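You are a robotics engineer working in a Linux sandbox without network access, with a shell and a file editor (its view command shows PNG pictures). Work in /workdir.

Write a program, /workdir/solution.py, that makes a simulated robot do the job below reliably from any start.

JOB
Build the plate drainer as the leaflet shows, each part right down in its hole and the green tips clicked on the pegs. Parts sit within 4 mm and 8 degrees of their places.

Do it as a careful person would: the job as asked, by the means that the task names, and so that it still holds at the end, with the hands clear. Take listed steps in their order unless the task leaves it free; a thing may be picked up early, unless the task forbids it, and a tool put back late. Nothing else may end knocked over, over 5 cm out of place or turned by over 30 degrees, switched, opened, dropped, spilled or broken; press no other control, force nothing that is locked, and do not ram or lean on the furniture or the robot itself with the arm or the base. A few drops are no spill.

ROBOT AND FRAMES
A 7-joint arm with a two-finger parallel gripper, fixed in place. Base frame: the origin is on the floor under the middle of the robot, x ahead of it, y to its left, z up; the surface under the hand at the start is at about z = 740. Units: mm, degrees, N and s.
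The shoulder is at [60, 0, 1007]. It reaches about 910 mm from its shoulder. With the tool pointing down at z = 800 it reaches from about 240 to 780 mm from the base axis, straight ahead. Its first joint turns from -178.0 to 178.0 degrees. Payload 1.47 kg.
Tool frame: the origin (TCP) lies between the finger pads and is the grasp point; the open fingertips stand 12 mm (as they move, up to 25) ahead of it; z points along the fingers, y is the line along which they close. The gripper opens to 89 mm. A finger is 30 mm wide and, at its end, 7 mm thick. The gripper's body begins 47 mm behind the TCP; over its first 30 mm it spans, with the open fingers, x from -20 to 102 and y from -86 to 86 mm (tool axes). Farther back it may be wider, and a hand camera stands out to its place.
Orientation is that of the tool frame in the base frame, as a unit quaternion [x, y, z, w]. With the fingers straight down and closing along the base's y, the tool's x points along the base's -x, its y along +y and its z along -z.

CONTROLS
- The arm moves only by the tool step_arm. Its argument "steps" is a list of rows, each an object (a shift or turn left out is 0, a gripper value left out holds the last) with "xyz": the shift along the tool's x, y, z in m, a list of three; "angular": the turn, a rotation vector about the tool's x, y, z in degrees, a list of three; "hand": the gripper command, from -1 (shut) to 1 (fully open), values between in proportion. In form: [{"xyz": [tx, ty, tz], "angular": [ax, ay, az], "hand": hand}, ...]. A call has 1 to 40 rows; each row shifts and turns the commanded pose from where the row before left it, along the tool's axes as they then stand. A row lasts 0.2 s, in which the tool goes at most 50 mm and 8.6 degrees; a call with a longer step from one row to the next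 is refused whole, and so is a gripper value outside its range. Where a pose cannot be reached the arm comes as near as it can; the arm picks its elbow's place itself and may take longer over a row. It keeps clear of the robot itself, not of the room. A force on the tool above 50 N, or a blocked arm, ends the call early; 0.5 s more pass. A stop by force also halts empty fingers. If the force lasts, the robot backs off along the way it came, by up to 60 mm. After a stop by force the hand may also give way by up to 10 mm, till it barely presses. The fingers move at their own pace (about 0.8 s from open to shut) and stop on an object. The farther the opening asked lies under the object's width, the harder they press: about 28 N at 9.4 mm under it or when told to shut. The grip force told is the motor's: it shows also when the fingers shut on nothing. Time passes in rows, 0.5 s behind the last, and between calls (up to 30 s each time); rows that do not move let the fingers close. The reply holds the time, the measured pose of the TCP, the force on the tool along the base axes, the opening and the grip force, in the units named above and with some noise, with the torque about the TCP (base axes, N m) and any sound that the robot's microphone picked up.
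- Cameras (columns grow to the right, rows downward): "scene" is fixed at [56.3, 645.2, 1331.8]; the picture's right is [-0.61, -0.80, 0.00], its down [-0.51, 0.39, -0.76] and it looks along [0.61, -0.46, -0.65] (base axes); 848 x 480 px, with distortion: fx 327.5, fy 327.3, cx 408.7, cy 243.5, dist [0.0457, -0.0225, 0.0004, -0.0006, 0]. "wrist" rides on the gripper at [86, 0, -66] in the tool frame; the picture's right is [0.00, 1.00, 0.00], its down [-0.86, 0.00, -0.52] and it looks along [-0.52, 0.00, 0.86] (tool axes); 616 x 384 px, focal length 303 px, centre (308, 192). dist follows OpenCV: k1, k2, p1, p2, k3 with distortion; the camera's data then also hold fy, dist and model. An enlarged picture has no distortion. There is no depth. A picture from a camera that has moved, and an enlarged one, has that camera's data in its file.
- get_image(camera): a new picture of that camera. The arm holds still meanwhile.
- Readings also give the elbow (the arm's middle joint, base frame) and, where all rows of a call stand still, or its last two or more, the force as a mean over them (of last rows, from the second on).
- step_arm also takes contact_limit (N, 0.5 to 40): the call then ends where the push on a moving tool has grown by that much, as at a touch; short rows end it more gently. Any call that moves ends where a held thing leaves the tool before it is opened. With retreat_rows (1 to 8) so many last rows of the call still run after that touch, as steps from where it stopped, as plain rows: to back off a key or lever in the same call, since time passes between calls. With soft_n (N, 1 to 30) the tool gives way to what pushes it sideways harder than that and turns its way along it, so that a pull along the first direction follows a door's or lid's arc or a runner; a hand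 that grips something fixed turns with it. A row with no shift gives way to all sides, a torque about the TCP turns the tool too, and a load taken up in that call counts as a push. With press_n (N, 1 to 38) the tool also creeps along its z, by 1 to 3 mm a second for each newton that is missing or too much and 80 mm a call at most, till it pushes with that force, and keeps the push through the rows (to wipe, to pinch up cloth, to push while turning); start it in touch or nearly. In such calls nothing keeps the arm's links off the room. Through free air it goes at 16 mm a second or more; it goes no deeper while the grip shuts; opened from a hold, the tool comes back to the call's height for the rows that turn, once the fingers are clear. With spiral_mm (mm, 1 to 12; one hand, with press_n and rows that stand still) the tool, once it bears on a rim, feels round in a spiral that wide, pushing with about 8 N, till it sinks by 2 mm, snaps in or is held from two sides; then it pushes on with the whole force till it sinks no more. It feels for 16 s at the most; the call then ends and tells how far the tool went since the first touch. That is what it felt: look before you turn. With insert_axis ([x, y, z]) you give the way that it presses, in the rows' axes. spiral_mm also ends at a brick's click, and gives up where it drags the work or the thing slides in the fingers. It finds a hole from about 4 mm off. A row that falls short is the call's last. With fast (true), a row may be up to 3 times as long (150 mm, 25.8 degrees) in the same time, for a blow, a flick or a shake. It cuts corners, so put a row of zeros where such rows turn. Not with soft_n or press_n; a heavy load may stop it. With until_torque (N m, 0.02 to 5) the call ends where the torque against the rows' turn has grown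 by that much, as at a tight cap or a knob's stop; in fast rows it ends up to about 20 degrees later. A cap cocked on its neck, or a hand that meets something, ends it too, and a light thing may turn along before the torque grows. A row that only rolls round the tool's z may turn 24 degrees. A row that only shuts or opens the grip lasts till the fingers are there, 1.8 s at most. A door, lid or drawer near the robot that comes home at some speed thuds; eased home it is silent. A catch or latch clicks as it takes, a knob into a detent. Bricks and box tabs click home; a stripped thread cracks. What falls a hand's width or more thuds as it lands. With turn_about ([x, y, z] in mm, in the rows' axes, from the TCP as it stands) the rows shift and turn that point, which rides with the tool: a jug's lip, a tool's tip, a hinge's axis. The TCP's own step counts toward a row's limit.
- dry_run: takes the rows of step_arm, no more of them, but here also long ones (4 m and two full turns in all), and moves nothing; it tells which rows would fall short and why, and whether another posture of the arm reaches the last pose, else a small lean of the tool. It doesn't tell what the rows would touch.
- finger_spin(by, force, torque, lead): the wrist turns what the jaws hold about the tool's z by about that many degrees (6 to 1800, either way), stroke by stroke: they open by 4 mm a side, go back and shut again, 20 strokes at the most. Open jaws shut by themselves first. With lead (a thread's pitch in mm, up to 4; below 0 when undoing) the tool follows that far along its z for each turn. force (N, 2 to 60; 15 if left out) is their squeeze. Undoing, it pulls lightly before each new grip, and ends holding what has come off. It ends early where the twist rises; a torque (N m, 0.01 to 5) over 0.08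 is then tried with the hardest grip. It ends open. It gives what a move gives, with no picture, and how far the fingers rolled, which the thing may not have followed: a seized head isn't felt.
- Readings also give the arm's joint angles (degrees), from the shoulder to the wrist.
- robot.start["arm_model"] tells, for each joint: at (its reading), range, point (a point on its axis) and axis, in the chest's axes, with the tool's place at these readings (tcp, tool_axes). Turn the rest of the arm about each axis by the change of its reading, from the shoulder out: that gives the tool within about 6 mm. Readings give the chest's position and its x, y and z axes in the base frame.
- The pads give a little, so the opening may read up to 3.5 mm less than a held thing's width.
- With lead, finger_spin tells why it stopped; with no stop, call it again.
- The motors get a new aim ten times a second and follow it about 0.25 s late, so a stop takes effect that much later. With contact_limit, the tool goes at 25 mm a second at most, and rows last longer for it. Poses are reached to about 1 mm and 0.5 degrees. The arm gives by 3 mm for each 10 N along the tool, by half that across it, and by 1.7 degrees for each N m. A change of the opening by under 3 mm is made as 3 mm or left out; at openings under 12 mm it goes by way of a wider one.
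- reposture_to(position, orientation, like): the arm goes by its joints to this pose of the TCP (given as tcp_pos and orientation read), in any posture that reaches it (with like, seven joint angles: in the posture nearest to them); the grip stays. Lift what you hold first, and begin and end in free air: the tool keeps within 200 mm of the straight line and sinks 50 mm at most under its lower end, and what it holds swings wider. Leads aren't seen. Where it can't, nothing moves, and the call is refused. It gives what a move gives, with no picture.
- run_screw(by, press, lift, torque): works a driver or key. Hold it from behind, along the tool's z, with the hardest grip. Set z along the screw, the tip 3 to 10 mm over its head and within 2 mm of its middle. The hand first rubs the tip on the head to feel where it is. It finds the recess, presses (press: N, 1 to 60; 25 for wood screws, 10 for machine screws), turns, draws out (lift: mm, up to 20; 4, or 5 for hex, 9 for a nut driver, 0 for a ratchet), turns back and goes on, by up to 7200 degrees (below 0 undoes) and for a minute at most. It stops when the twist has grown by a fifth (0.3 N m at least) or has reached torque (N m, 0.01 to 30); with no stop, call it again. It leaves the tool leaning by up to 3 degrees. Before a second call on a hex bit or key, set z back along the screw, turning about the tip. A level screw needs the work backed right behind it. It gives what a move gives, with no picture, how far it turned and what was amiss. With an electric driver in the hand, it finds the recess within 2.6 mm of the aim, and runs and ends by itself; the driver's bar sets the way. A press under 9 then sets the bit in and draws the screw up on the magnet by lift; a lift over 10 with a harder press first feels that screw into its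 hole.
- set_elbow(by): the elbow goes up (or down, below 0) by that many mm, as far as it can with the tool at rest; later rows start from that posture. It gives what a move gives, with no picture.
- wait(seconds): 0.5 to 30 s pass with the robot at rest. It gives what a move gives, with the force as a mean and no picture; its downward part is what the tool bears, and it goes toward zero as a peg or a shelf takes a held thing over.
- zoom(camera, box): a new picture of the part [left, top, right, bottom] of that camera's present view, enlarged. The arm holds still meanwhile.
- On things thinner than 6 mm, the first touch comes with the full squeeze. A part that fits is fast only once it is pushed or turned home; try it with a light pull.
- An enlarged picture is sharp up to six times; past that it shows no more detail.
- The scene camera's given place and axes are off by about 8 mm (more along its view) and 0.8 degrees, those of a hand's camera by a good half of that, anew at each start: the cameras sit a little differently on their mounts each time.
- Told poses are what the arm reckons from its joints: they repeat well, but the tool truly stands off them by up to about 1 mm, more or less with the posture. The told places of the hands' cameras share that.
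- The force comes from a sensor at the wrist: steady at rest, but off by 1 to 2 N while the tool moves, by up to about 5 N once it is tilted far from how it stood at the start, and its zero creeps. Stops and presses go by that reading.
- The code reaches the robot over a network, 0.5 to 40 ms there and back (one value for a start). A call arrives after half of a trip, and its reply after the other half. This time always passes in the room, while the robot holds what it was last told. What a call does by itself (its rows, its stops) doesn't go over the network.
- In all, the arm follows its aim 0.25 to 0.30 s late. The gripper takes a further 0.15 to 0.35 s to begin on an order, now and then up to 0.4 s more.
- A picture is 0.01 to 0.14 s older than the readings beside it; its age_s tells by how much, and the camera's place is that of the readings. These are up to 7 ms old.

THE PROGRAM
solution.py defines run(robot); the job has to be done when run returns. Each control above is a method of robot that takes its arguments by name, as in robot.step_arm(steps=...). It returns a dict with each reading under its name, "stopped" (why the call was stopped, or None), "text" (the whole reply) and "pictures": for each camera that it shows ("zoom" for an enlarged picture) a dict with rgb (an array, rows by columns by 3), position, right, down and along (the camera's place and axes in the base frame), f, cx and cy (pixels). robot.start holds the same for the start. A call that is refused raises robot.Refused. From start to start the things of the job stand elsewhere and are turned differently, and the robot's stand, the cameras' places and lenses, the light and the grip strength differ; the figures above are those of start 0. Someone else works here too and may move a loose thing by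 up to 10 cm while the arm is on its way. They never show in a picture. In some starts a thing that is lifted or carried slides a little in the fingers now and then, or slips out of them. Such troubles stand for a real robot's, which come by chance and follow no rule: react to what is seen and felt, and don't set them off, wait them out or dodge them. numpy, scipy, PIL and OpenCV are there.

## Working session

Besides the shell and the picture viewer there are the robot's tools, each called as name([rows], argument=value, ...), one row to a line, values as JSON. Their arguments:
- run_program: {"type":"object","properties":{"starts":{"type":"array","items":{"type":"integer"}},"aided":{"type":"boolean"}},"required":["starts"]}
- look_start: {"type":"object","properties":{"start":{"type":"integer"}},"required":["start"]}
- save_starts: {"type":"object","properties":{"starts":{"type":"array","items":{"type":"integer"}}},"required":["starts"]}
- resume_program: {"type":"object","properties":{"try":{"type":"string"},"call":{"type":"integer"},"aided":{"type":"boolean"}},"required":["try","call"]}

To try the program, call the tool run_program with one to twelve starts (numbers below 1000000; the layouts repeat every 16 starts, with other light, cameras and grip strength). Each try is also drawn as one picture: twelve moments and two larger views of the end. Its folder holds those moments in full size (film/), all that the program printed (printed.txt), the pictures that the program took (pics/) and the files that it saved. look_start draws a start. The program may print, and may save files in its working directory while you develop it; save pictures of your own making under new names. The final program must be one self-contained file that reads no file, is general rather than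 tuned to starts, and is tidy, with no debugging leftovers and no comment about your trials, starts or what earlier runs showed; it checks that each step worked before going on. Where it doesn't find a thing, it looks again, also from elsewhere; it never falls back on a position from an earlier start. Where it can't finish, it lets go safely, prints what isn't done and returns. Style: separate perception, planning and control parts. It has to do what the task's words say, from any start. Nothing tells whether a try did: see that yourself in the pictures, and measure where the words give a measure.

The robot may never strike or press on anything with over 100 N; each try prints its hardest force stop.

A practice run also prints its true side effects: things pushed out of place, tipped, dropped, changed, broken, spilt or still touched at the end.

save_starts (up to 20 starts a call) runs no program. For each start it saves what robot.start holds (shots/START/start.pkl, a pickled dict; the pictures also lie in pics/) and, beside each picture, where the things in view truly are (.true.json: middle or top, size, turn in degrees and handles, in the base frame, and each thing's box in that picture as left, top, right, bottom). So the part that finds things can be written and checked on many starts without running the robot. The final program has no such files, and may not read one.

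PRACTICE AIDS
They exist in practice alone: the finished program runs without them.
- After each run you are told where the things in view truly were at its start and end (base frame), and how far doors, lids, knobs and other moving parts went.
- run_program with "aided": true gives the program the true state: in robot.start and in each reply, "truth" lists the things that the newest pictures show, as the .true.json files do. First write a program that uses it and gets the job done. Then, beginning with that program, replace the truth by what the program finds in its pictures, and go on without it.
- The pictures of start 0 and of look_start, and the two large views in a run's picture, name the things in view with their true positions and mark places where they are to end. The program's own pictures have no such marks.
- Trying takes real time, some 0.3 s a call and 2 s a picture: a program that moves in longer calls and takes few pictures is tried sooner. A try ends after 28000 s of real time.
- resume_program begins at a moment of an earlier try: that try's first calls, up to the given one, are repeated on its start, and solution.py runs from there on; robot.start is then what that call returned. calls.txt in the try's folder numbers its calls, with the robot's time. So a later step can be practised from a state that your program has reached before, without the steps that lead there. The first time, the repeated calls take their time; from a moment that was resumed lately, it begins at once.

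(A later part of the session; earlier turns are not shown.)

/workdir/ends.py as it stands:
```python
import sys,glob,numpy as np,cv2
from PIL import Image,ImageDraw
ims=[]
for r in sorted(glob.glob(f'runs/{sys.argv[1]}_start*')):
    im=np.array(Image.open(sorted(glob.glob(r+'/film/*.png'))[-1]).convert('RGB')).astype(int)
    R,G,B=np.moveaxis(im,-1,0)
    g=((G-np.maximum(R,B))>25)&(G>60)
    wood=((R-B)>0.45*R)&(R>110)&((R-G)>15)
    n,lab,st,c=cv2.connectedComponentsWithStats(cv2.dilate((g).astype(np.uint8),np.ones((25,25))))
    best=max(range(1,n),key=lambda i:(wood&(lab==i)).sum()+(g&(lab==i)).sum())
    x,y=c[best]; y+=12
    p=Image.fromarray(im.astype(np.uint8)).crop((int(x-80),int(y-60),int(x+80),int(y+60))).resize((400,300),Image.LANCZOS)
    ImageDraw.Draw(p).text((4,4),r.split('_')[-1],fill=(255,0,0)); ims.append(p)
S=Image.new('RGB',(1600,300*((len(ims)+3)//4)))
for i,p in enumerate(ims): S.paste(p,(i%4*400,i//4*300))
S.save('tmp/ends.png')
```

run_program(starts=[220,221,222,223,224,225,226,227,228,229,231,234])

```text
start 220: the program ran to its end; ended at 582 s after 397 calls; force stops 0; side effects: none; picture: runs/057_start220/film.png
truly, at the start (base frame, mm): tall plate hoop middle [490.0, 559.0, 804.0], turned -90.0 degrees; tall plate hoop middle [490.0, 493.0, 804.0], turned -90.0 degrees; tall plate hoop middle [490.0, 460.0, 804.0], turned -90.0 degrees; tall plate hoop middle [490.0, 394.0, 804.0], turned -90.0 degrees; low saucer hoop middle [490.0, 522.0, 788.0], turned -90.0 degrees; low saucer hoop middle [490.0, 423.0, 788.0], turned -90.0 degrees; low saucer hoop middle [490.0, 357.0, 788.0], turned -90.0 degrees; glass peg middle [445.0, -80.0, 807.0], turned -90.0 degrees; glass peg middle [445.0, -136.0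, 807.0], turned -90.0 degrees; glass peg middle [445.0, -192.0, 807.0], turned -90.0 degrees; glass peg middle [445.0, -248.0, 807.0], turned -90.0 degrees; cutlery pot middle [574.0, -86.0, 797.0], turned -73.0 degrees; pot drain insert middle [528.0, -221.0, 809.0], turned -179.0 degrees; peg tip middle [392.0, -118.0, 761.0], turned 94.0 degrees; peg tip middle [408.0, -163.0, 761.0], turned 163.0 degrees; peg tip middle [352.0, -198.0, 761.0], turned -153.0 degrees
truly, at the end (base frame, mm): tall plate hoop middle [461.0, 200.0, 812.0], turned -90.0 degrees; tall plate hoop middle [461.0, 230.0, 812.0], turned -90.0 degrees; tall plate hoop middle [461.0, 260.0, 812.0], turned -90.0 degrees; tall plate hoop middle [461.0, 291.0, 812.0], turned -90.0 degrees; low saucer hoop middle [461.0, 110.0, 796.0], turned -90.0 degrees; low saucer hoop middle [460.0, 142.0, 796.0], turned -90.0 degrees; low saucer hoop middle [461.0, 170.0, 796.0], turned 90.0 degrees; glass peg middle [568.0, 265.0, 815.0], turned -131.0 degrees; glass peg middle [568.0, 185.0, 815.0], turned -129.0 degrees; glass peg middle [568.0, 105.0, 815.0], turned 47.0 degrees; glass peg middle [568.0, 25.0, 815.0], turned 117.0 degrees; cutlery pot middle [460.0, 30.0, 805.0], turned 81.0 degrees; pot drain insert middle [460.0, 29.0, 821.0], turned 163.0 degrees; peg tip middle [568.0, 265.0, 872.0], turned -30.0 degrees; peg tip middle [568.0, 185.0, 872.0], turned 74.0 degrees; peg tip middle [568.0, 105.0, 872.0], turned -73.0 degrees
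The plate drainer is built.

start 221: the program ran to its end; ended at 692 s after 447 calls; force stops 0; side effects: none; picture: runs/057_start221/film.png
truly, at the start (base frame, mm): tall plate hoop middle [490.0, 559.0, 804.0], turned -90.0 degrees; tall plate hoop middle [490.0, 493.0, 804.0], turned -90.0 degrees; tall plate hoop middle [490.0, 460.0, 804.0], turned -90.0 degrees; tall plate hoop middle [490.0, 394.0, 804.0], turned -90.0 degrees; low saucer hoop middle [490.0, 522.0, 788.0], turned -90.0 degrees; low saucer hoop middle [490.0, 423.0, 788.0], turned -90.0 degrees; low saucer hoop middle [490.0, 357.0, 788.0], turned -90.0 degrees; glass peg middle [445.0, -80.0, 807.0], turned -90.0 degrees; glass peg middle [445.0, -136.0, 807.0], turned -90.0 degrees; glass peg middle [445.0, -192.0, 807.0], turned -90.0 degrees; glass peg middle [445.0, -248.0, 807.0], turned -90.0 degrees; cutlery pot middle [636.0, -194.0, 797.0], turned -93.0 degrees; pot drain insert middle [596.0, -72.0, 809.0], turned 63.0 degrees; peg tip middle [294.0, -21.0, 749.0], turned -87.0 degrees; peg tip middle [305.0, -122.0, 751.0], turned -166.0 degrees; peg tip middle [332.0, -215.0, 761.0], turned 89.0 degrees
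truly, at the end (base frame, mm): tall plate hoop middle [461.0, 200.0, 812.0], turned -90.0 degrees; tall plate hoop middle [460.0, 230.0, 812.0], turned -90.0 degrees; tall plate hoop middle [461.0, 260.0, 812.0], turned -90.0 degrees; tall plate hoop middle [460.0, 290.0, 812.0], turned -90.0 degrees; low saucer hoop middle [461.0, 110.0, 796.0], turned -90.0 degrees; low saucer hoop middle [459.0, 140.0, 796.0], turned -90.0 degrees; low saucer hoop middle [460.0, 170.0, 796.0], turned 90.0 degrees; glass peg middle [568.0, 265.0, 815.0], turned -42.0 degrees; glass peg middle [568.0, 185.0, 815.0], turned -51.0 degrees; glass peg middle [568.0, 106.0, 815.0], turned -42.0 degrees; glass peg middle [568.0, 25.0, 815.0], turned -57.0 degrees; cutlery pot middle [460.0, 31.0, 805.0], turned 144.0 degrees; pot drain insert middle [460.0, 31.0, 821.0], turned -71.0 degrees; peg tip middle [568.0, 25.0, 872.0], turned -170.0 degrees; peg tip middle [568.0, 265.0, 872.0], turned -135.0 degrees; peg tip middle [568.0, 185.0, 872.0], turned 151.0 degrees
The plate drainer is built.

start 222: the program ran to its end; ended at 735 s after 496 calls; force stops 0; side effects: none; picture: runs/057_start222/film.png
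truly, at the start (base frame, mm): tall plate hoop middle [22.0, 671.0, 804.0], turned -45.0 degrees; tall plate hoop middle [69.0, 624.0, 804.0], turned -45.0 degrees; tall plate hoop middle [92.0, 601.0, 804.0], turned -45.0 degrees; tall plate hoop middle [139.0, 554.0, 804.0], turned -45.0 degrees; low saucer hoop middle [48.0, 645.0, 788.0], turned -45.0 degrees; low saucer hoop middle [118.0, 575.0, 788.0], turned -45.0 degrees; low saucer hoop middle [165.0, 528.0, 788.0], turned -45.0 degrees; glass peg middle [442.0, 187.0, 807.0], turned -45.0 degrees; glass peg middle [482.0, 148.0, 807.0], turned -45.0 degrees; glass peg middle [521.0, 108.0, 807.0], turned -45.0 degrees; glass peg middle [561.0, 69.0, 807.0], turned -45.0 degrees; cutlery pot middle [564.0, 311.0, 797.0], turned -128.0 degrees; pot drain insert middle [633.0, 217.0, 809.0], turned -72.0 degrees; peg tip middle [351.0, 175.0, 761.0], turned -51.0 degrees; peg tip middle [386.0, 71.0, 761.0], turned -140.0 degrees; peg tip middle [482.0, 100.0, 761.0], turned 120.0 degrees
truly, at the end (base frame, mm): tall plate hoop middle [255.0, 397.0, 812.0], turned -45.0 degrees; tall plate hoop middle [234.0, 418.0, 812.0], turned 135.0 degrees; tall plate hoop middle [212.0, 439.0, 812.0], turned -45.0 degrees; tall plate hoop middle [191.0, 460.0, 812.0], turned -45.0 degrees; low saucer hoop middle [319.0, 333.0, 796.0], turned -45.0 degrees; low saucer hoop middle [297.0, 353.0, 796.0], turned -45.0 degrees; low saucer hoop middle [277.0, 375.0, 796.0], turned 135.0 degrees; glass peg middle [285.0, 519.0, 815.0], turned -104.0 degrees; glass peg middle [342.0, 462.0, 815.0], turned 41.0 degrees; glass peg middle [398.0, 405.0, 815.0], turned 42.0 degrees; glass peg middle [454.0, 349.0, 815.0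], turned -91.0 degrees; cutlery pot middle [375.0, 277.0, 805.0], turned -73.0 degrees; pot drain insert middle [374.0, 276.0, 821.0], turned -102.0 degrees; peg tip middle [285.0, 519.0, 872.0], turned -96.0 degrees; peg tip middle [342.0, 462.0, 872.0], turned -137.0 degrees; peg tip middle [398.0, 405.0, 872.0], turned 74.0 degrees
The plate drainer is built.

start 223: the program ran to its end; ended at 641 s after 453 calls; force stops 0; side effects: none; picture: runs/057_start223/film.png
truly, at the start (base frame, mm): tall plate hoop middle [58.0, 635.0, 804.0], turned -45.0 degrees; tall plate hoop middle [104.0, 589.0, 804.0], turned -45.0 degrees; tall plate hoop middle [128.0, 565.0, 804.0], turned -45.0 degrees; tall plate hoop middle [174.0, 519.0, 804.0], turned -45.0 degrees; low saucer hoop middle [83.0, 610.0, 788.0], turned -45.0 degrees; low saucer hoop middle [153.0, 540.0, 788.0], turned -45.0 degrees; low saucer hoop middle [200.0, 493.0, 788.0], turned -45.0 degrees; glass peg middle [477.0, 152.0, 807.0], turned -45.0 degrees; glass peg middle [517.0, 112.0, 807.0], turned -45.0 degrees; glass peg middle [557.0, 73.0, 807.0], turned -45.0 degrees; glass peg middle [596.0, 33.0, 807.0], turned -45.0 degrees; cutlery pot middle [580.0, 249.0, 797.0], turned 118.0 degrees; pot drain insert middle [712.0, 190.0, 809.0], turned 99.0 degrees; peg tip middle [339.0, 114.0, 761.0], turned 149.0 degrees; peg tip middle [424.0, 64.0, 761.0], turned 30.0 degrees; peg tip middle [479.0, 27.0, 761.0], turned -121.0 degrees
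truly, at the end (base frame, mm): tall plate hoop middle [290.0, 360.0, 812.0], turned -45.0 degrees; tall plate hoop middle [270.0, 382.0, 812.0], turned -45.0 degrees; tall plate hoop middle [248.0, 403.0, 812.0], turned -45.0 degrees; tall plate hoop middle [227.0, 425.0, 812.0], turned -45.0 degrees; low saucer hoop middle [354.0, 297.0, 796.0], turned -45.0 degrees; low saucer hoop middle [333.0, 318.0, 796.0], turned -45.0 degrees; low saucer hoop middle [312.0, 340.0, 796.0], turned 135.0 degrees; glass peg middle [320.0, 483.0, 815.0], turned -7.0 degrees; glass peg middle [377.0, 426.0, 815.0], turned 63.0 degrees; glass peg middle [434.0, 370.0, 815.0], turned -10.0 degrees; glass peg middle [490.0, 313.0, 815.0], turned -16.0 degrees; cutlery pot middle [410.0, 241.0, 805.0], turned 19.0 degrees; pot drain insert middle [409.0, 240.0, 821.0], turned -20.0 degrees; peg tip middle [320.0, 483.0, 872.0], turned 164.0 degrees; peg tip middle [377.0, 426.0, 872.0], turned 120.0 degrees; peg tip middle [434.0, 370.0, 871.0], turned -92.0 degrees
The plate drainer is built.

start 224: the program ran to its end; ended at 865 s after 555 calls; force stops 0; side effects: none; picture: runs/057_start224/film.png
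truly, at the start (base frame, mm): tall plate hoop middle [490.0, 559.0, 804.0], turned -90.0 degrees; tall plate hoop middle [490.0, 493.0, 804.0], turned -90.0 degrees; tall plate hoop middle [490.0, 460.0, 804.0], turned -90.0 degrees; tall plate hoop middle [490.0, 394.0, 804.0], turned -90.0 degrees; low saucer hoop middle [490.0, 522.0, 788.0], turned -90.0 degrees; low saucer hoop middle [490.0, 423.0, 788.0], turned -90.0 degrees; low saucer hoop middle [490.0, 357.0, 788.0], turned -90.0 degrees; glass peg middle [445.0, -80.0, 807.0], turned -90.0 degrees; glass peg middle [445.0, -136.0, 807.0], turned -90.0 degrees; glass peg middle [445.0, -192.0, 807.0], turned -90.0 degrees; glass peg middle [445.0, -248.0, 807.0], turned -90.0 degrees; cutlery pot middle [726.0, -226.0, 768.0], turned 90.0 degrees; pot drain insert middle [565.0, -230.0, 809.0], turned 33.0 degrees; peg tip middle [302.0, -67.0, 751.0], turned -9.0 degrees; peg tip middle [304.0, -163.0, 751.0], turned 109.0 degrees; peg tip middle [368.0, -226.0, 761.0], turned 91.0 degrees
truly, at the end (base frame, mm): tall plate hoop middle [461.0, 200.0, 812.0], turned -90.0 degrees; tall plate hoop middle [461.0, 230.0, 812.0], turned -90.0 degrees; tall plate hoop middle [461.0, 260.0, 812.0], turned -90.0 degrees; tall plate hoop middle [461.0, 290.0, 812.0], turned -90.0 degrees; low saucer hoop middle [460.0, 110.0, 796.0], turned -90.0 degrees; low saucer hoop middle [460.0, 141.0, 796.0], turned -90.0 degrees; low saucer hoop middle [460.0, 171.0, 796.0], turned 90.0 degrees; glass peg middle [568.0, 265.0, 815.0], turned -48.0 degrees; glass peg middle [568.0, 185.0, 815.0], turned -47.0 degrees; glass peg middle [568.0, 105.0, 815.0], turned -46.0 degrees; glass peg middle [569.0, 25.0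, 815.0], turned -48.0 degrees; cutlery pot middle [460.0, 29.0, 805.0], turned 18.0 degrees; pot drain insert middle [459.0, 30.0, 821.0], turned 64.0 degrees; peg tip middle [568.0, 265.0, 871.0], turned -164.0 degrees; peg tip middle [568.0, 186.0, 871.0], turned 124.0 degrees; peg tip middle [568.0, 105.0, 872.0], turned -75.0 degrees
The plate drainer is built.

start 225: the program ran to its end; ended at 665 s after 456 calls; force stops 0; side effects: none; picture: runs/057_start225/film.png
truly, at the start (base frame, mm): tall plate hoop middle [-13.0, 777.0, 804.0], turned -45.0 degrees; tall plate hoop middle [34.0, 730.0, 804.0], turned -45.0 degrees; tall plate hoop middle [57.0, 707.0, 804.0], turned -45.0 degrees; tall plate hoop middle [104.0, 660.0, 804.0], turned -45.0 degrees; low saucer hoop middle [13.0, 751.0, 788.0], turned -45.0 degrees; low saucer hoop middle [83.0, 681.0, 788.0], turned -45.0 degrees; low saucer hoop middle [129.0, 634.0, 788.0], turned -45.0 degrees; glass peg middle [407.0, 293.0, 807.0], turned -45.0 degrees; glass peg middle [446.0, 254.0, 807.0], turned -45.0 degrees; glass peg middle [486.0, 214.0, 807.0], turned -45.0 degrees; glass peg middle [525.0, 175.0, 807.0], turned -45.0 degrees; cutlery pot middle [607.0, 363.0, 797.0], turned 128.0 degrees; pot drain insert middle [547.0, 286.0, 809.0], turned -134.0 degrees; peg tip middle [273.0, 294.0, 761.0], turned 113.0 degrees; peg tip middle [349.0, 175.0, 761.0], turned -77.0 degrees; peg tip middle [457.0, 200.0, 761.0], turned -60.0 degrees
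truly, at the end (base frame, mm): tall plate hoop middle [220.0, 503.0, 812.0], turned -45.0 degrees; tall plate hoop middle [198.0, 524.0, 812.0], turned -45.0 degrees; tall plate hoop middle [177.0, 545.0, 812.0], turned -45.0 degrees; tall plate hoop middle [156.0, 566.0, 812.0], turned -45.0 degrees; low saucer hoop middle [262.0, 459.0, 796.0], turned -45.0 degrees; low saucer hoop middle [241.0, 481.0, 796.0], turned -45.0 degrees; low saucer hoop middle [283.0, 438.0, 796.0], turned 135.0 degrees; glass peg middle [250.0, 624.0, 815.0], turned -8.0 degrees; glass peg middle [306.0, 568.0, 815.0], turned -16.0 degrees; glass peg middle [363.0, 511.0, 815.0], turned 12.0 degrees; glass peg middle [420.0, 454.0, 815.0], turned 29.0 degrees; cutlery pot middle [339.0, 381.0, 805.0], turned -51.0 degrees; pot drain insert middle [338.0, 381.0, 821.0], turned -120.0 degrees; peg tip middle [250.0, 624.0, 872.0], turned -132.0 degrees; peg tip middle [306.0, 568.0, 872.0], turned -15.0 degrees; peg tip middle [363.0, 511.0, 872.0], turned 90.0 degrees
The plate drainer is built.

start 226: the program ran to its end; ended at 701 s after 468 calls; force stops 0; side effects: none; picture: runs/057_start226/film.png
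truly, at the start (base frame, mm): tall plate hoop middle [-13.0, 777.0, 804.0], turned -45.0 degrees; tall plate hoop middle [34.0, 730.0, 804.0], turned -45.0 degrees; tall plate hoop middle [57.0, 707.0, 804.0], turned -45.0 degrees; tall plate hoop middle [104.0, 660.0, 804.0], turned -45.0 degrees; low saucer hoop middle [13.0, 751.0, 788.0], turned -45.0 degrees; low saucer hoop middle [83.0, 681.0, 788.0], turned -45.0 degrees; low saucer hoop middle [129.0, 634.0, 788.0], turned -45.0 degrees; glass peg middle [407.0, 293.0, 807.0], turned -45.0 degrees; glass peg middle [446.0, 254.0, 807.0], turned -45.0 degrees; glass peg middle [486.0, 214.0, 807.0], turned -45.0 degrees; glass peg middle [525.0, 175.0, 807.0], turned -45.0 degrees; cutlery pot middle [634.0, 343.0, 797.0], turned 55.0 degrees; pot drain insert middle [513.0, 387.0, 809.0], turned 32.0 degrees; peg tip middle [271.0, 258.0, 761.0], turned -117.0 degrees; peg tip middle [404.0, 216.0, 761.0], turned 19.0 degrees; peg tip middle [406.0, 74.0, 749.0], turned -42.0 degrees
truly, at the end (base frame, mm): tall plate hoop middle [220.0, 502.0, 812.0], turned -45.0 degrees; tall plate hoop middle [198.0, 523.0, 812.0], turned -45.0 degrees; tall plate hoop middle [177.0, 545.0, 812.0], turned -45.0 degrees; tall plate hoop middle [156.0, 566.0, 812.0], turned -45.0 degrees; low saucer hoop middle [262.0, 460.0, 796.0], turned -45.0 degrees; low saucer hoop middle [239.0, 482.0, 796.0], turned -45.0 degrees; low saucer hoop middle [281.0, 440.0, 796.0], turned 135.0 degrees; glass peg middle [250.0, 625.0, 815.0], turned 155.0 degrees; glass peg middle [306.0, 568.0, 815.0], turned -32.0 degrees; glass peg middle [363.0, 511.0, 815.0], turned -22.0 degrees; glass peg middle [419.0, 455.0, 815.0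], turned 44.0 degrees; cutlery pot middle [340.0, 381.0, 805.0], turned -179.0 degrees; pot drain insert middle [340.0, 380.0, 821.0], turned 172.0 degrees; peg tip middle [250.0, 625.0, 872.0], turned -60.0 degrees; peg tip middle [306.0, 568.0, 872.0], turned 90.0 degrees; peg tip middle [419.0, 455.0, 872.0], turned -119.0 degrees
The plate drainer is built.

start 227: the program ran to its end; ended at 746 s after 499 calls; force stops 0; side effects: none; picture: runs/057_start227/film.png
truly, at the start (base frame, mm): tall plate hoop middle [128.0, 635.0, 804.0], turned -45.0 degrees; tall plate hoop middle [175.0, 589.0, 804.0], turned -45.0 degrees; tall plate hoop middle [198.0, 565.0, 804.0], turned -45.0 degrees; tall plate hoop middle [245.0, 519.0, 804.0], turned -45.0 degrees; low saucer hoop middle [154.0, 610.0, 788.0], turned -45.0 degrees; low saucer hoop middle [224.0, 540.0, 788.0], turned -45.0 degrees; low saucer hoop middle [271.0, 493.0, 788.0], turned -45.0 degrees; glass peg middle [548.0, 152.0, 807.0], turned -45.0 degrees; glass peg middle [588.0, 112.0, 807.0], turned -45.0 degrees; glass peg middle [627.0, 73.0, 807.0], turned -45.0 degrees; glass peg middle [667.0, 33.0, 807.0], turned -45.0 degrees; cutlery pot middle [854.0, 239.0, 768.0], turned 127.0 degrees; pot drain insert middle [662.0, 194.0, 809.0], turned 133.0 degrees; peg tip middle [552.0, 100.0, 761.0], turned 32.0 degrees; peg tip middle [501.0, 23.0, 761.0], turned 26.0 degrees; peg tip middle [519.0, -39.0, 749.0], turned -41.0 degrees
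truly, at the end (base frame, mm): tall plate hoop middle [361.0, 361.0, 812.0], turned -45.0 degrees; tall plate hoop middle [340.0, 382.0, 812.0], turned -45.0 degrees; tall plate hoop middle [319.0, 404.0, 812.0], turned -45.0 degrees; tall plate hoop middle [297.0, 425.0, 812.0], turned -45.0 degrees; low saucer hoop middle [425.0, 297.0, 796.0], turned -45.0 degrees; low saucer hoop middle [404.0, 318.0, 796.0], turned -45.0 degrees; low saucer hoop middle [383.0, 340.0, 796.0], turned 135.0 degrees; glass peg middle [391.0, 484.0, 815.0], turned 0.0 degrees; glass peg middle [447.0, 427.0, 815.0], turned -153.0 degrees; glass peg middle [504.0, 370.0, 815.0], turned -11.0 degrees; glass peg middle [561.0, 314.0, 815.0], turned -32.0 degrees; cutlery pot middle [482.0, 241.0, 805.0], turned 3.0 degrees; pot drain insert middle [482.0, 241.0, 821.0], turned 164.0 degrees; peg tip middle [391.0, 484.0, 872.0], turned 14.0 degrees; peg tip middle [447.0, 427.0, 872.0], turned -131.0 degrees; peg tip middle [561.0, 314.0, 872.0], turned 150.0 degrees
The plate drainer is built.

start 228: the program ran to its end; ended at 1188 s after 678 calls; force stops 0; side effects: none; picture: runs/057_start228/film.png
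truly, at the start (base frame, mm): tall plate hoop middle [93.0, 671.0, 804.0], turned -45.0 degrees; tall plate hoop middle [140.0, 624.0, 804.0], turned -45.0 degrees; tall plate hoop middle [163.0, 601.0, 804.0], turned -45.0 degrees; tall plate hoop middle [210.0, 554.0, 804.0], turned -45.0 degrees; low saucer hoop middle [119.0, 645.0, 788.0], turned -45.0 degrees; low saucer hoop middle [189.0, 575.0, 788.0], turned -45.0 degrees; low saucer hoop middle [235.0, 528.0, 788.0], turned -45.0 degrees; glass peg middle [513.0, 187.0, 807.0], turned -45.0 degrees; glass peg middle [552.0, 148.0, 807.0], turned -45.0 degrees; glass peg middle [592.0, 108.0, 807.0], turned -45.0 degrees; glass peg middle [631.0, 69.0, 807.0], turned -45.0 degrees; cutlery pot middle [592.0, 261.0, 797.0], turned 106.0 degrees; pot drain insert middle [720.0, 246.0, 809.0], turned -57.0 degrees; peg tip middle [398.0, 101.0, 751.0], turned 157.0 degrees; peg tip middle [499.0, 107.0, 761.0], turned -98.0 degrees; peg tip middle [501.0, -4.0, 749.0], turned -53.0 degrees
truly, at the end (base frame, mm): tall plate hoop middle [326.0, 397.0, 812.0], turned -45.0 degrees; tall plate hoop middle [305.0, 418.0, 812.0], turned -45.0 degrees; tall plate hoop middle [284.0, 439.0, 812.0], turned -45.0 degrees; tall plate hoop middle [264.0, 457.0, 812.0], turned -45.0 degrees; low saucer hoop middle [389.0, 332.0, 796.0], turned -45.0 degrees; low saucer hoop middle [367.0, 355.0, 796.0], turned -45.0 degrees; low saucer hoop middle [347.0, 375.0, 796.0], turned -45.0 degrees; glass peg middle [356.0, 519.0, 815.0], turned 2.0 degrees; glass peg middle [413.0, 462.0, 815.0], turned 100.0 degrees; glass peg middle [469.0, 405.0, 815.0], turned -2.0 degrees; glass peg middle [526.0, 348.0, 815.0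], turned 119.0 degrees; cutlery pot middle [445.0, 276.0, 805.0], turned 116.0 degrees; pot drain insert middle [444.0, 275.0, 821.0], turned -45.0 degrees; peg tip middle [356.0, 519.0, 872.0], turned -90.0 degrees; peg tip middle [412.0, 462.0, 872.0], turned 47.0 degrees; peg tip middle [526.0, 348.0, 872.0], turned -164.0 degrees
The plate drainer is built.

start 229: the program ran to its end; ended at 685 s after 457 calls; force stops 0; side effects: none; picture: runs/057_start229/film.png
truly, at the start (base frame, mm): tall plate hoop middle [440.0, 558.0, 804.0], turned -90.0 degrees; tall plate hoop middle [440.0, 492.0, 804.0], turned -90.0 degrees; tall plate hoop middle [440.0, 459.0, 804.0], turned -90.0 degrees; tall plate hoop middle [440.0, 393.0, 804.0], turned -90.0 degrees; low saucer hoop middle [440.0, 522.0, 788.0], turned -90.0 degrees; low saucer hoop middle [440.0, 423.0, 788.0], turned -90.0 degrees; low saucer hoop middle [440.0, 357.0, 788.0], turned -90.0 degrees; glass peg middle [395.0, -80.0, 807.0], turned -90.0 degrees; glass peg middle [395.0, -136.0, 807.0], turned -90.0 degrees; glass peg middle [395.0, -192.0, 807.0], turned -90.0 degrees; glass peg middle [395.0, -248.0, 807.0], turned -90.0 degrees; cutlery pot middle [507.0, -186.0, 797.0], turned 89.0 degrees; pot drain insert middle [594.0, -136.0, 809.0], turned -162.0 degrees; peg tip middle [312.0, 0.0, 761.0], turned 146.0 degrees; peg tip middle [357.0, -101.0, 761.0], turned 135.0 degrees; peg tip middle [272.0, -202.0, 761.0], turned -18.0 degrees
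truly, at the end (base frame, mm): tall plate hoop middle [411.0, 200.0, 812.0], turned -90.0 degrees; tall plate hoop middle [411.0, 230.0, 812.0], turned -90.0 degrees; tall plate hoop middle [411.0, 260.0, 812.0], turned -90.0 degrees; tall plate hoop middle [411.0, 290.0, 812.0], turned -90.0 degrees; low saucer hoop middle [411.0, 110.0, 796.0], turned -90.0 degrees; low saucer hoop middle [410.0, 140.0, 796.0], turned -90.0 degrees; low saucer hoop middle [411.0, 170.0, 796.0], turned 90.0 degrees; glass peg middle [519.0, 265.0, 815.0], turned 43.0 degrees; glass peg middle [518.0, 185.0, 815.0], turned 136.0 degrees; glass peg middle [518.0, 105.0, 815.0], turned -118.0 degrees; glass peg middle [518.0, 25.0, 815.0], turned -145.0 degrees; cutlery pot middle [411.0, 31.0, 805.0], turned 136.0 degrees; pot drain insert middle [411.0, 32.0, 821.0], turned 101.0 degrees; peg tip middle [519.0, 265.0, 872.0], turned 166.0 degrees; peg tip middle [518.0, 185.0, 872.0], turned 149.0 degrees; peg tip middle [518.0, 105.0, 872.0], turned -1.0 degrees
The plate drainer is built.

start 231: the program ran to its end; ended at 613 s after 406 calls; force stops 0; side effects: none; picture: runs/057_start231/film.png
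truly, at the start (base frame, mm): tall plate hoop middle [22.0, 741.0, 804.0], turned -45.0 degrees; tall plate hoop middle [69.0, 695.0, 804.0], turned -45.0 degrees; tall plate hoop middle [92.0, 671.0, 804.0], turned -45.0 degrees; tall plate hoop middle [139.0, 625.0, 804.0], turned -45.0 degrees; low saucer hoop middle [48.0, 716.0, 788.0], turned -45.0 degrees; low saucer hoop middle [118.0, 646.0, 788.0], turned -45.0 degrees; low saucer hoop middle [165.0, 599.0, 788.0], turned -45.0 degrees; glass peg middle [442.0, 258.0, 807.0], turned -45.0 degrees; glass peg middle [482.0, 218.0, 807.0], turned -45.0 degrees; glass peg middle [521.0, 179.0, 807.0], turned -45.0 degrees; glass peg middle [561.0, 139.0, 807.0], turned -45.0 degrees; cutlery pot middle [514.0, 302.0, 797.0], turned -38.0 degrees; pot drain insert middle [625.0, 304.0, 809.0], turned 119.0 degrees; peg tip middle [312.0, 257.0, 761.0], turned 86.0 degrees; peg tip middle [425.0, 210.0, 761.0], turned -124.0 degrees; peg tip middle [507.0, 135.0, 761.0], turned -102.0 degrees
truly, at the end (base frame, mm): tall plate hoop middle [255.0, 467.0, 812.0], turned -45.0 degrees; tall plate hoop middle [234.0, 488.0, 812.0], turned -45.0 degrees; tall plate hoop middle [212.0, 510.0, 812.0], turned -45.0 degrees; tall plate hoop middle [191.0, 531.0, 812.0], turned -45.0 degrees; low saucer hoop middle [319.0, 404.0, 796.0], turned -45.0 degrees; low saucer hoop middle [295.0, 426.0, 796.0], turned -45.0 degrees; low saucer hoop middle [276.0, 445.0, 796.0], turned 135.0 degrees; glass peg middle [285.0, 589.0, 815.0], turned -12.0 degrees; glass peg middle [342.0, 532.0, 815.0], turned -15.0 degrees; glass peg middle [398.0, 475.0, 815.0], turned -12.0 degrees; glass peg middle [455.0, 419.0,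 815.0], turned -11.0 degrees; cutlery pot middle [375.0, 347.0, 805.0], turned -31.0 degrees; pot drain insert middle [375.0, 346.0, 821.0], turned -76.0 degrees; peg tip middle [285.0, 589.0, 872.0], turned -123.0 degrees; peg tip middle [342.0, 532.0, 872.0], turned 61.0 degrees; peg tip middle [398.0, 475.0, 872.0], turned 136.0 degrees
The plate drainer is built.

start 234: the program ran to its end; ended at 815 s after 523 calls; force stops 0; side effects: none; picture: runs/057_start234/film.png
truly, at the start (base frame, mm): tall plate hoop middle [93.0, 741.0, 804.0], turned -45.0 degrees; tall plate hoop middle [140.0, 695.0, 804.0], turned -45.0 degrees; tall plate hoop middle [163.0, 671.0, 804.0], turned -45.0 degrees; tall plate hoop middle [210.0, 625.0, 804.0], turned -45.0 degrees; low saucer hoop middle [119.0, 716.0, 788.0], turned -45.0 degrees; low saucer hoop middle [189.0, 646.0, 788.0], turned -45.0 degrees; low saucer hoop middle [235.0, 599.0, 788.0], turned -45.0 degrees; glass peg middle [513.0, 258.0, 807.0], turned -45.0 degrees; glass peg middle [552.0, 218.0, 807.0], turned -45.0 degrees; glass peg middle [592.0, 179.0, 807.0], turned -45.0 degrees; glass peg middle [631.0, 139.0, 807.0], turned -45.0 degrees; cutlery pot middle [615.0, 325.0, 797.0], turned -45.0 degrees; pot drain insert middle [765.0, 445.0, 756.0], turned -46.0 degrees; peg tip middle [417.0, 197.0, 761.0], turned 140.0 degrees; peg tip middle [474.0, 116.0, 761.0], turned 119.0 degrees; peg tip middle [520.0, 87.0, 761.0], turned -166.0 degrees
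truly, at the end (base frame, mm): tall plate hoop middle [326.0, 467.0, 812.0], turned -45.0 degrees; tall plate hoop middle [305.0, 488.0, 812.0], turned -45.0 degrees; tall plate hoop middle [284.0, 509.0, 812.0], turned -45.0 degrees; tall plate hoop middle [262.0, 531.0, 812.0], turned -45.0 degrees; low saucer hoop middle [390.0, 403.0, 796.0], turned -45.0 degrees; low saucer hoop middle [368.0, 425.0, 796.0], turned -46.0 degrees; low saucer hoop middle [347.0, 446.0, 796.0], turned 135.0 degrees; glass peg middle [412.0, 533.0, 815.0], turned -18.0 degrees; glass peg middle [469.0, 476.0, 815.0], turned -20.0 degrees; glass peg middle [525.0, 419.0, 815.0], turned -13.0 degrees; cutlery pot middle [446.0, 347.0, 805.0], turned 0.0 degrees; pot drain insert middle [446.0, 347.0, 821.0], turned 117.0 degrees; peg tip middle [356.0, 589.0, 872.0], turned 46.0 degrees; peg tip middle [412.0, 533.0, 871.0], turned 3.0 degrees; peg tip middle [469.0, 476.0, 872.0], turned 106.0 degrees; peg tip middle [525.0, 419.0, 871.0], turned -139.0 degrees
The plate drainer is built.
```

```bash
cd /workdir && python3 ends.py 057; cat > tmp/t211.py <<'EOF'
import glob,sys,itertools
for r in sorted(glob.glob(f'runs/{sys.argv[1]}_start*')):
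    L=[l.split() for l in open(r+'/calls.txt') if l[0].isdigit()]
    g=[(int(l[0]),float(l[1])) for l in L if l[3]=='get_image' and float(l[1])>0]
    groups=[]
    for n,t in g:
        if groups and t-groups[-1][-1][1]<25: groups[-1].append((n,t))
        else: groups.append([(n,t)])
    print(r[-8:],[(x[0][0],round(x[0][1]),len(x)) for x in groups], sum(l[3]=='reposture_to' for l in L), sum(l[3]=='set_elbow' for l in L))
EOF
python3 tmp/t211.py 057; sed -n '250,560p' runs/057_start228/calls.txt | awk '{printf "%s", ($4=="step_arm"?".":($4=="zoom"?"z["$1":"int($2)"]":"<"$4":"$1">"))}'; echo; grep -n "SLIGHT_LEAN" solution.py
```

```text
start220 [(3, 4, 11), (295, 441, 1), (319, 473, 1), (363, 534, 1), (386, 565, 1)] 0 0
start221 [(3, 4, 23), (345, 547, 1), (368, 576, 1), (413, 642, 1), (436, 676, 1)] 3 0
start222 [(3, 4, 11), (135, 198, 5), (263, 368, 7), (289, 426, 7), (393, 598, 1), (440, 661, 1), (461, 688, 1), (485, 719, 1)] 0 0
start223 [(3, 4, 12), (331, 465, 1), (352, 500, 1), (375, 530, 1), (398, 561, 1), (419, 591, 1), (442, 625, 1)] 0 0
start224 [(3, 5, 25), (142, 241, 10), (430, 668, 1), (516, 806, 3), (544, 847, 1)] 1 0
start225 [(3, 4, 20), (422, 620, 1), (445, 648, 1)] 0 0
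start226 [(3, 3, 23), (393, 582, 1), (435, 652, 1), (457, 684, 1)] 0 0
start227 [(3, 3, 11), (115, 178, 5), (376, 553, 1), (400, 585, 1), (466, 698, 1), (488, 729, 1)] 0 0
start228 [(3, 9, 15), (189, 300, 1), (355, 526, 7), (384, 586, 7), (411, 644, 7), (438, 712, 7), (464, 772, 7), (492, 838, 7), (519, 904, 7), (574, 1039, 1), (640, 1132, 1), (663, 1166, 1)] 2 0
start229 [(3, 4, 15), (86, 150, 1), (165, 262, 5), (422, 635, 1), (446, 668, 1)] 1 0
start231 [(3, 3, 11), (175, 275, 1), (373, 562, 1), (395, 596, 1)] 0 0
start234 [(3, 4, 14), (418, 597, 1), (438, 627, 1), (470, 711, 5), (512, 798, 1)] 3 0
.......z[257:391]..z[260:393]........z[269:406]..z[272:409].......z[280:421]........z[289:432]..z[292:434]........z[301:446]..z[304:450].......z[312:466]........z[321:478]..z[324:480]........z[333:493]..z[336:494]........z[345:507]..z[348:515]......<get_image:355>.<get_image:357>.<get_image:359>.<get_image:361>.<get_image:363>.<reposture_to:365>.<get_image:367>.<get_image:369>.z[371:558].z[373:561]...z[377:575]......<get_image:384>.<get_image:386>.<get_image:388>.<get_image:390>.<get_image:392>.<get_image:394>.<get_image:396>.z[398:614].z[400:617]...z[404:632]......<get_image:411>.<get_image:413>.<get_image:415>.<get_image:417>.<get_image:419>.<get_image:421>.<get_image:423>.z[425:674].z[427:677]...z[431:702]......<get_image:438>.<get_image:440>.<get_image:442>.<get_image:444>.<get_image:446>.<get_image:448>.<get_image:450>.z[452:740].z[454:742]..z[457:762]......<get_image:464>.<get_image:466>.<get_image:468>.<get_image:470>.<get_image:472>.<get_image:474>.<get_image:476>.<reposture_to:478>.z[480:809].z[482:811]..z[485:827]......<get_image:492>.<get_image:494>.<get_image:496>.<get_image:498>.<get_image:500>.<get_image:502>.<get_image:504>.z[506:865].z[508:868]..z[511:892].......<get_image:519>.<get_image:521>.<get_image:523>.<get_image:525>.<get_image:527>.<get_image:529>.<get_image:531>.z[533:936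].z[535:938]..z[538:964].........z[548:985].....z[554:994].z[556:997].z[558:1001].z[560:1005]
1755:PROUD, SLIGHT_LEAN = 2.4, 1.0
2299:            if abs(lean) < SLIGHT_LEAN:
```

View /workdir/tmp/ends.png

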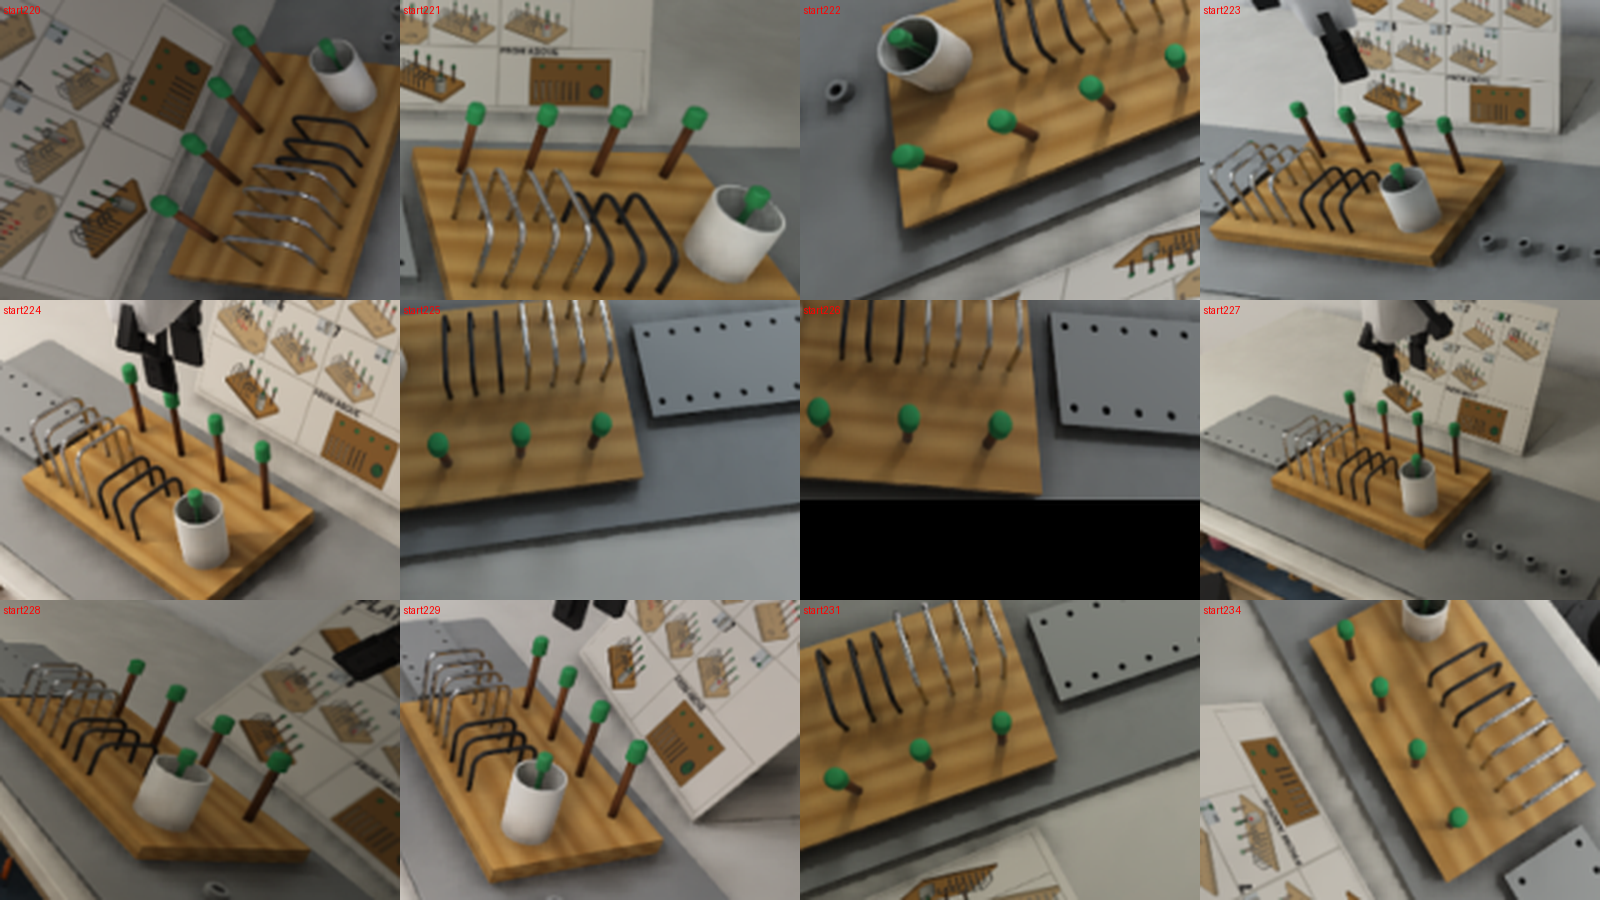

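View /workdir/runs/057_start228/film.png

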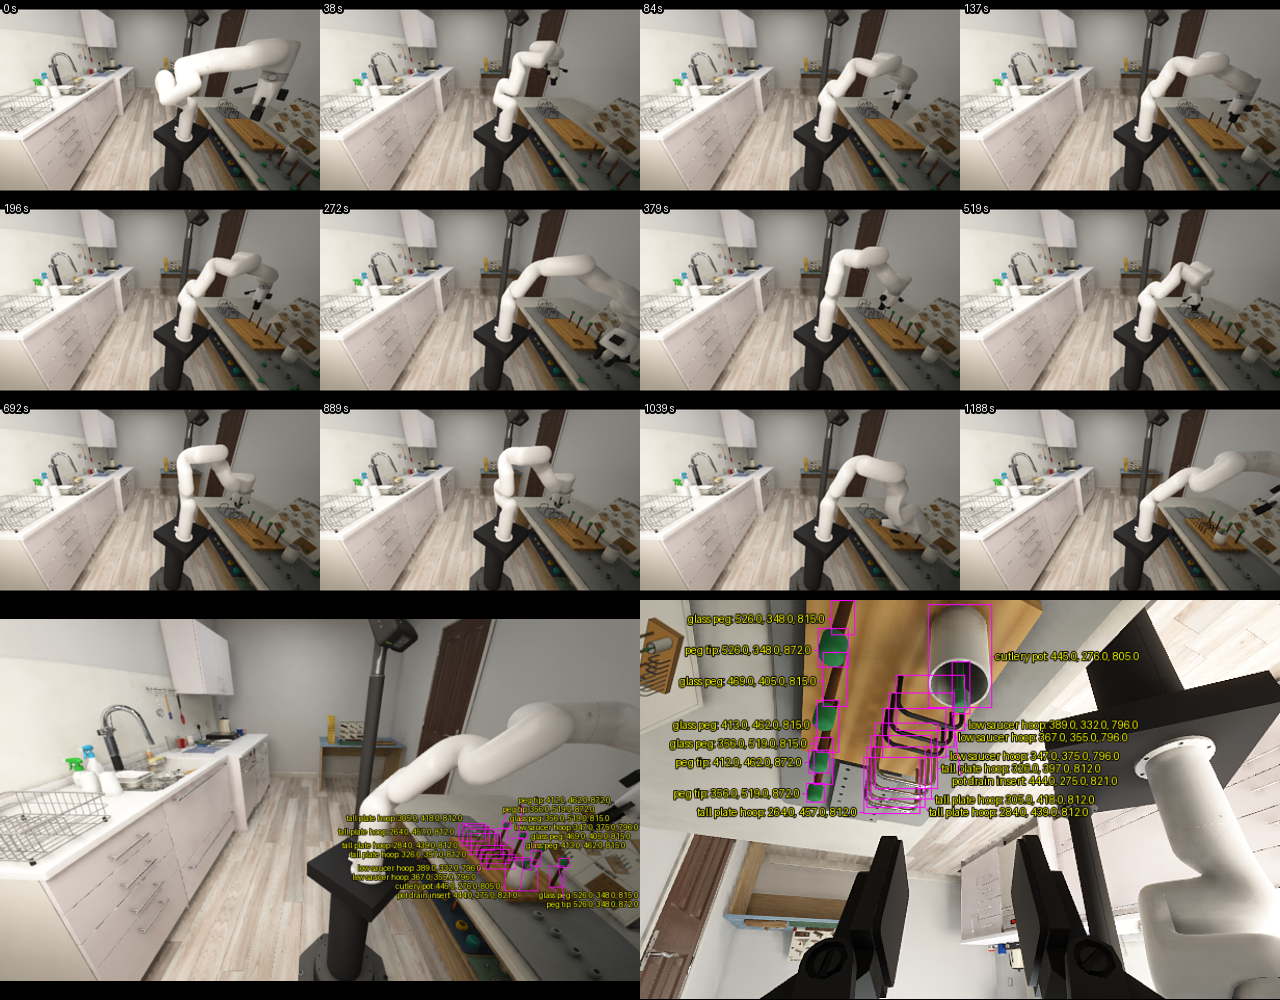

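```bash
cd /workdir && ls runs/057_start228/pics | grep png | awk -F_ '$1>=370 && $1<=680' | tr '\n' ' '; sed -n '345,385p' runs/057_start228/calls.txt | awk '{printf "%s:%s:%s  ", $1,$2,$4}'; sed -n '398,412p;425,438p;452,464p;480,492p;506,519p;533,560p' runs/057_start228/calls.txt | awk '{printf "%s:%s:%s  ", $1,$2,substr($4,1,1)}'
```

```text
376_zoom.png 379_zoom.png 388_zoom.png 391_zoom.png 399_wrist.png 401_wrist.png 403_wrist.png 405_wrist.png 407_wrist.png 412_wrist.png 414_wrist.png 416_zoom.png 418_zoom.png 422_zoom.png 430_wrist.png 432_wrist.png 434_wrist.png 436_wrist.png 438_wrist.png 440_wrist.png 442_wrist.png 445_zoom.png 447_zoom.png 451_zoom.png 458_wrist.png 460_wrist.png 463_wrist.png 465_wrist.png 467_wrist.png 469_wrist.png 471_wrist.png 473_zoom.png 475_zoom.png 480_zoom.png 487_wrist.png 489_wrist.png 491_wrist.png 493_wrist.png 495_wrist.png 498_wrist.png 500_wrist.png 502_zoom.png 504_zoom.png 507_zoom.png 515_wrist.png 517_wrist.png 519_wrist.png 521_wrist.png 523_wrist.png 525_wrist.png 527_wrist.png 531_zoom.png 533_zoom.png 537_zoom.png 544_wrist.png 546_wrist.png 548_wrist.png 550_wrist.png 552_wrist.png 554_wrist.png 556_wrist.png 558_zoom.png 560_zoom.png 564_zoom.png 572_wrist.png 574_wrist.png 576_wrist.png 578_wrist.png 580_wrist.png 582_wrist.png 584_wrist.png 587_zoom.png 589_zoom.png 592_zoom.png 603_zoom.png 609_zoom.png 611_zoom.png 613_zoom.png 615_zoom.png 618_zoom.png 626_zoom.png 629_zoom.png 630_wrist.png 639_zoom.png 644_zoom.png 652_zoom.png 661_zoom.png 666_zoom.png 675_zoom.png 345:507.9:zoom  346:509.2:step_arm  347:515.4:step_arm  348:515.4:zoom  349:517.3:step_arm  350:519.4:step_arm  351:520.7:step_arm  352:521.9:step_arm  353:522.6:step_arm  354:525.7:step_arm  355:525.7:get_image  356:528.3:step_arm  357:528.3:get_image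  358:532.2:step_arm  359:532.2:get_image  360:534.9:step_arm  361:534.9:get_image  362:541.2:step_arm  363:541.2:get_image  364:543.8:step_arm  365:546.1:reposture_to  366:549.6:step_arm  367:549.6:get_image  368:552.7:step_arm  369:552.7:get_image  370:558.9:step_arm  371:558.9:zoom  372:561.5:step_arm  373:561.5:zoom  374:565.8:step_arm  375:574.4:step_arm  376:575.5:step_arm  377:575.5:zoom  378:577.4:step_arm  379:579.5:step_arm  380:580.8:step_arm  381:581.9:step_arm  382:583.6:step_arm  383:586.4:step_arm  384:586.4:get_image  385:589.0:step_arm  398:614.4:z  399:617.7:s  400:617.7:z  401:622.5:s  402:631.1:s  403:632.4:s  404:632.4:z  405:634.3:s  406:636.4:s  407:638.2:s  408:639.3:s  409:641.0:s  410:643.9:s  411:643.9:g  412:646.5:s  425:674.4:z  426:677.1:s  427:677.1:z  428:692.0:s  429:700.6:s  430:702.1:s  431:702.1:z  432:703.9:s  433:706.1:s  434:707.4:s  435:708.5:s  436:709.4:s  437:712.2:s  438:712.2:g  452:740.4:z  453:742.9:s  454:742.9:z  455:758.7:s  456:762.2:s  457:762.2:z  458:764.0:s  459:766.1:s  460:767.5:s  461:768.8:s  462:769.7:s  463:772.4:s  464:772.4:g  480:809.0:z  481:811.6:s  482:811.6:z  483:826.0:s  484:827.7:s  485:827.7:z  486:829.5:s  487:831.6:s  488:832.9:s  489:834.1:s  490:835.0:s  491:837.9:s  492:837.9:g  506:865.6:z  507:868.2:s  508:868.2:z  509:888.8:s  510:892.1:s  511:892.1:z  512:894.0:s  513:896.2:s  514:897.5:s  515:898.6:s  516:900.8:s  517:901.5:s  518:904.0:s  519:904.0:g  533:936.1:z  534:938.7:s  535:938.7:z  536:962.8:s  537:964.6:s  538:964.6:z  539:966.7:s  540:968.7:s  541:970.6:s  542:972.5:s  543:973.8:s  544:978.0:s  545:980.9:s  546:984.8:s  547:985.9:s  548:985.9:z  549:987.3:s  550:990.4:s  551:991.5:s  552:992.9:s  553:994.5:s  554:994.5:z  555:997.1:s  556:997.1:z  557:1001.9:s  558:1001.9:z  559:1005.0:s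  560:1005.0:z  
```

```bash
cd /workdir && python3 - <<'EOF'
from PIL import Image,ImageDraw
names='388 391 416 418 422 445 451 473 480 502 507 531 537 558 564 587 592 603 609 618'.split()
S=Image.new('RGB',(1600,250*5))
for i,n in enumerate(names):
    im=Image.open(f'runs/057_start228/pics/{n}_zoom.png').convert('RGB').resize((400,250)); ImageDraw.Draw(im).text((4,4),n,fill=(255,0,0)); S.paste(im,(i%4*400,i//4*250))
S.save('tmp/m228.png')
EOF
```

```text
(no output)
```

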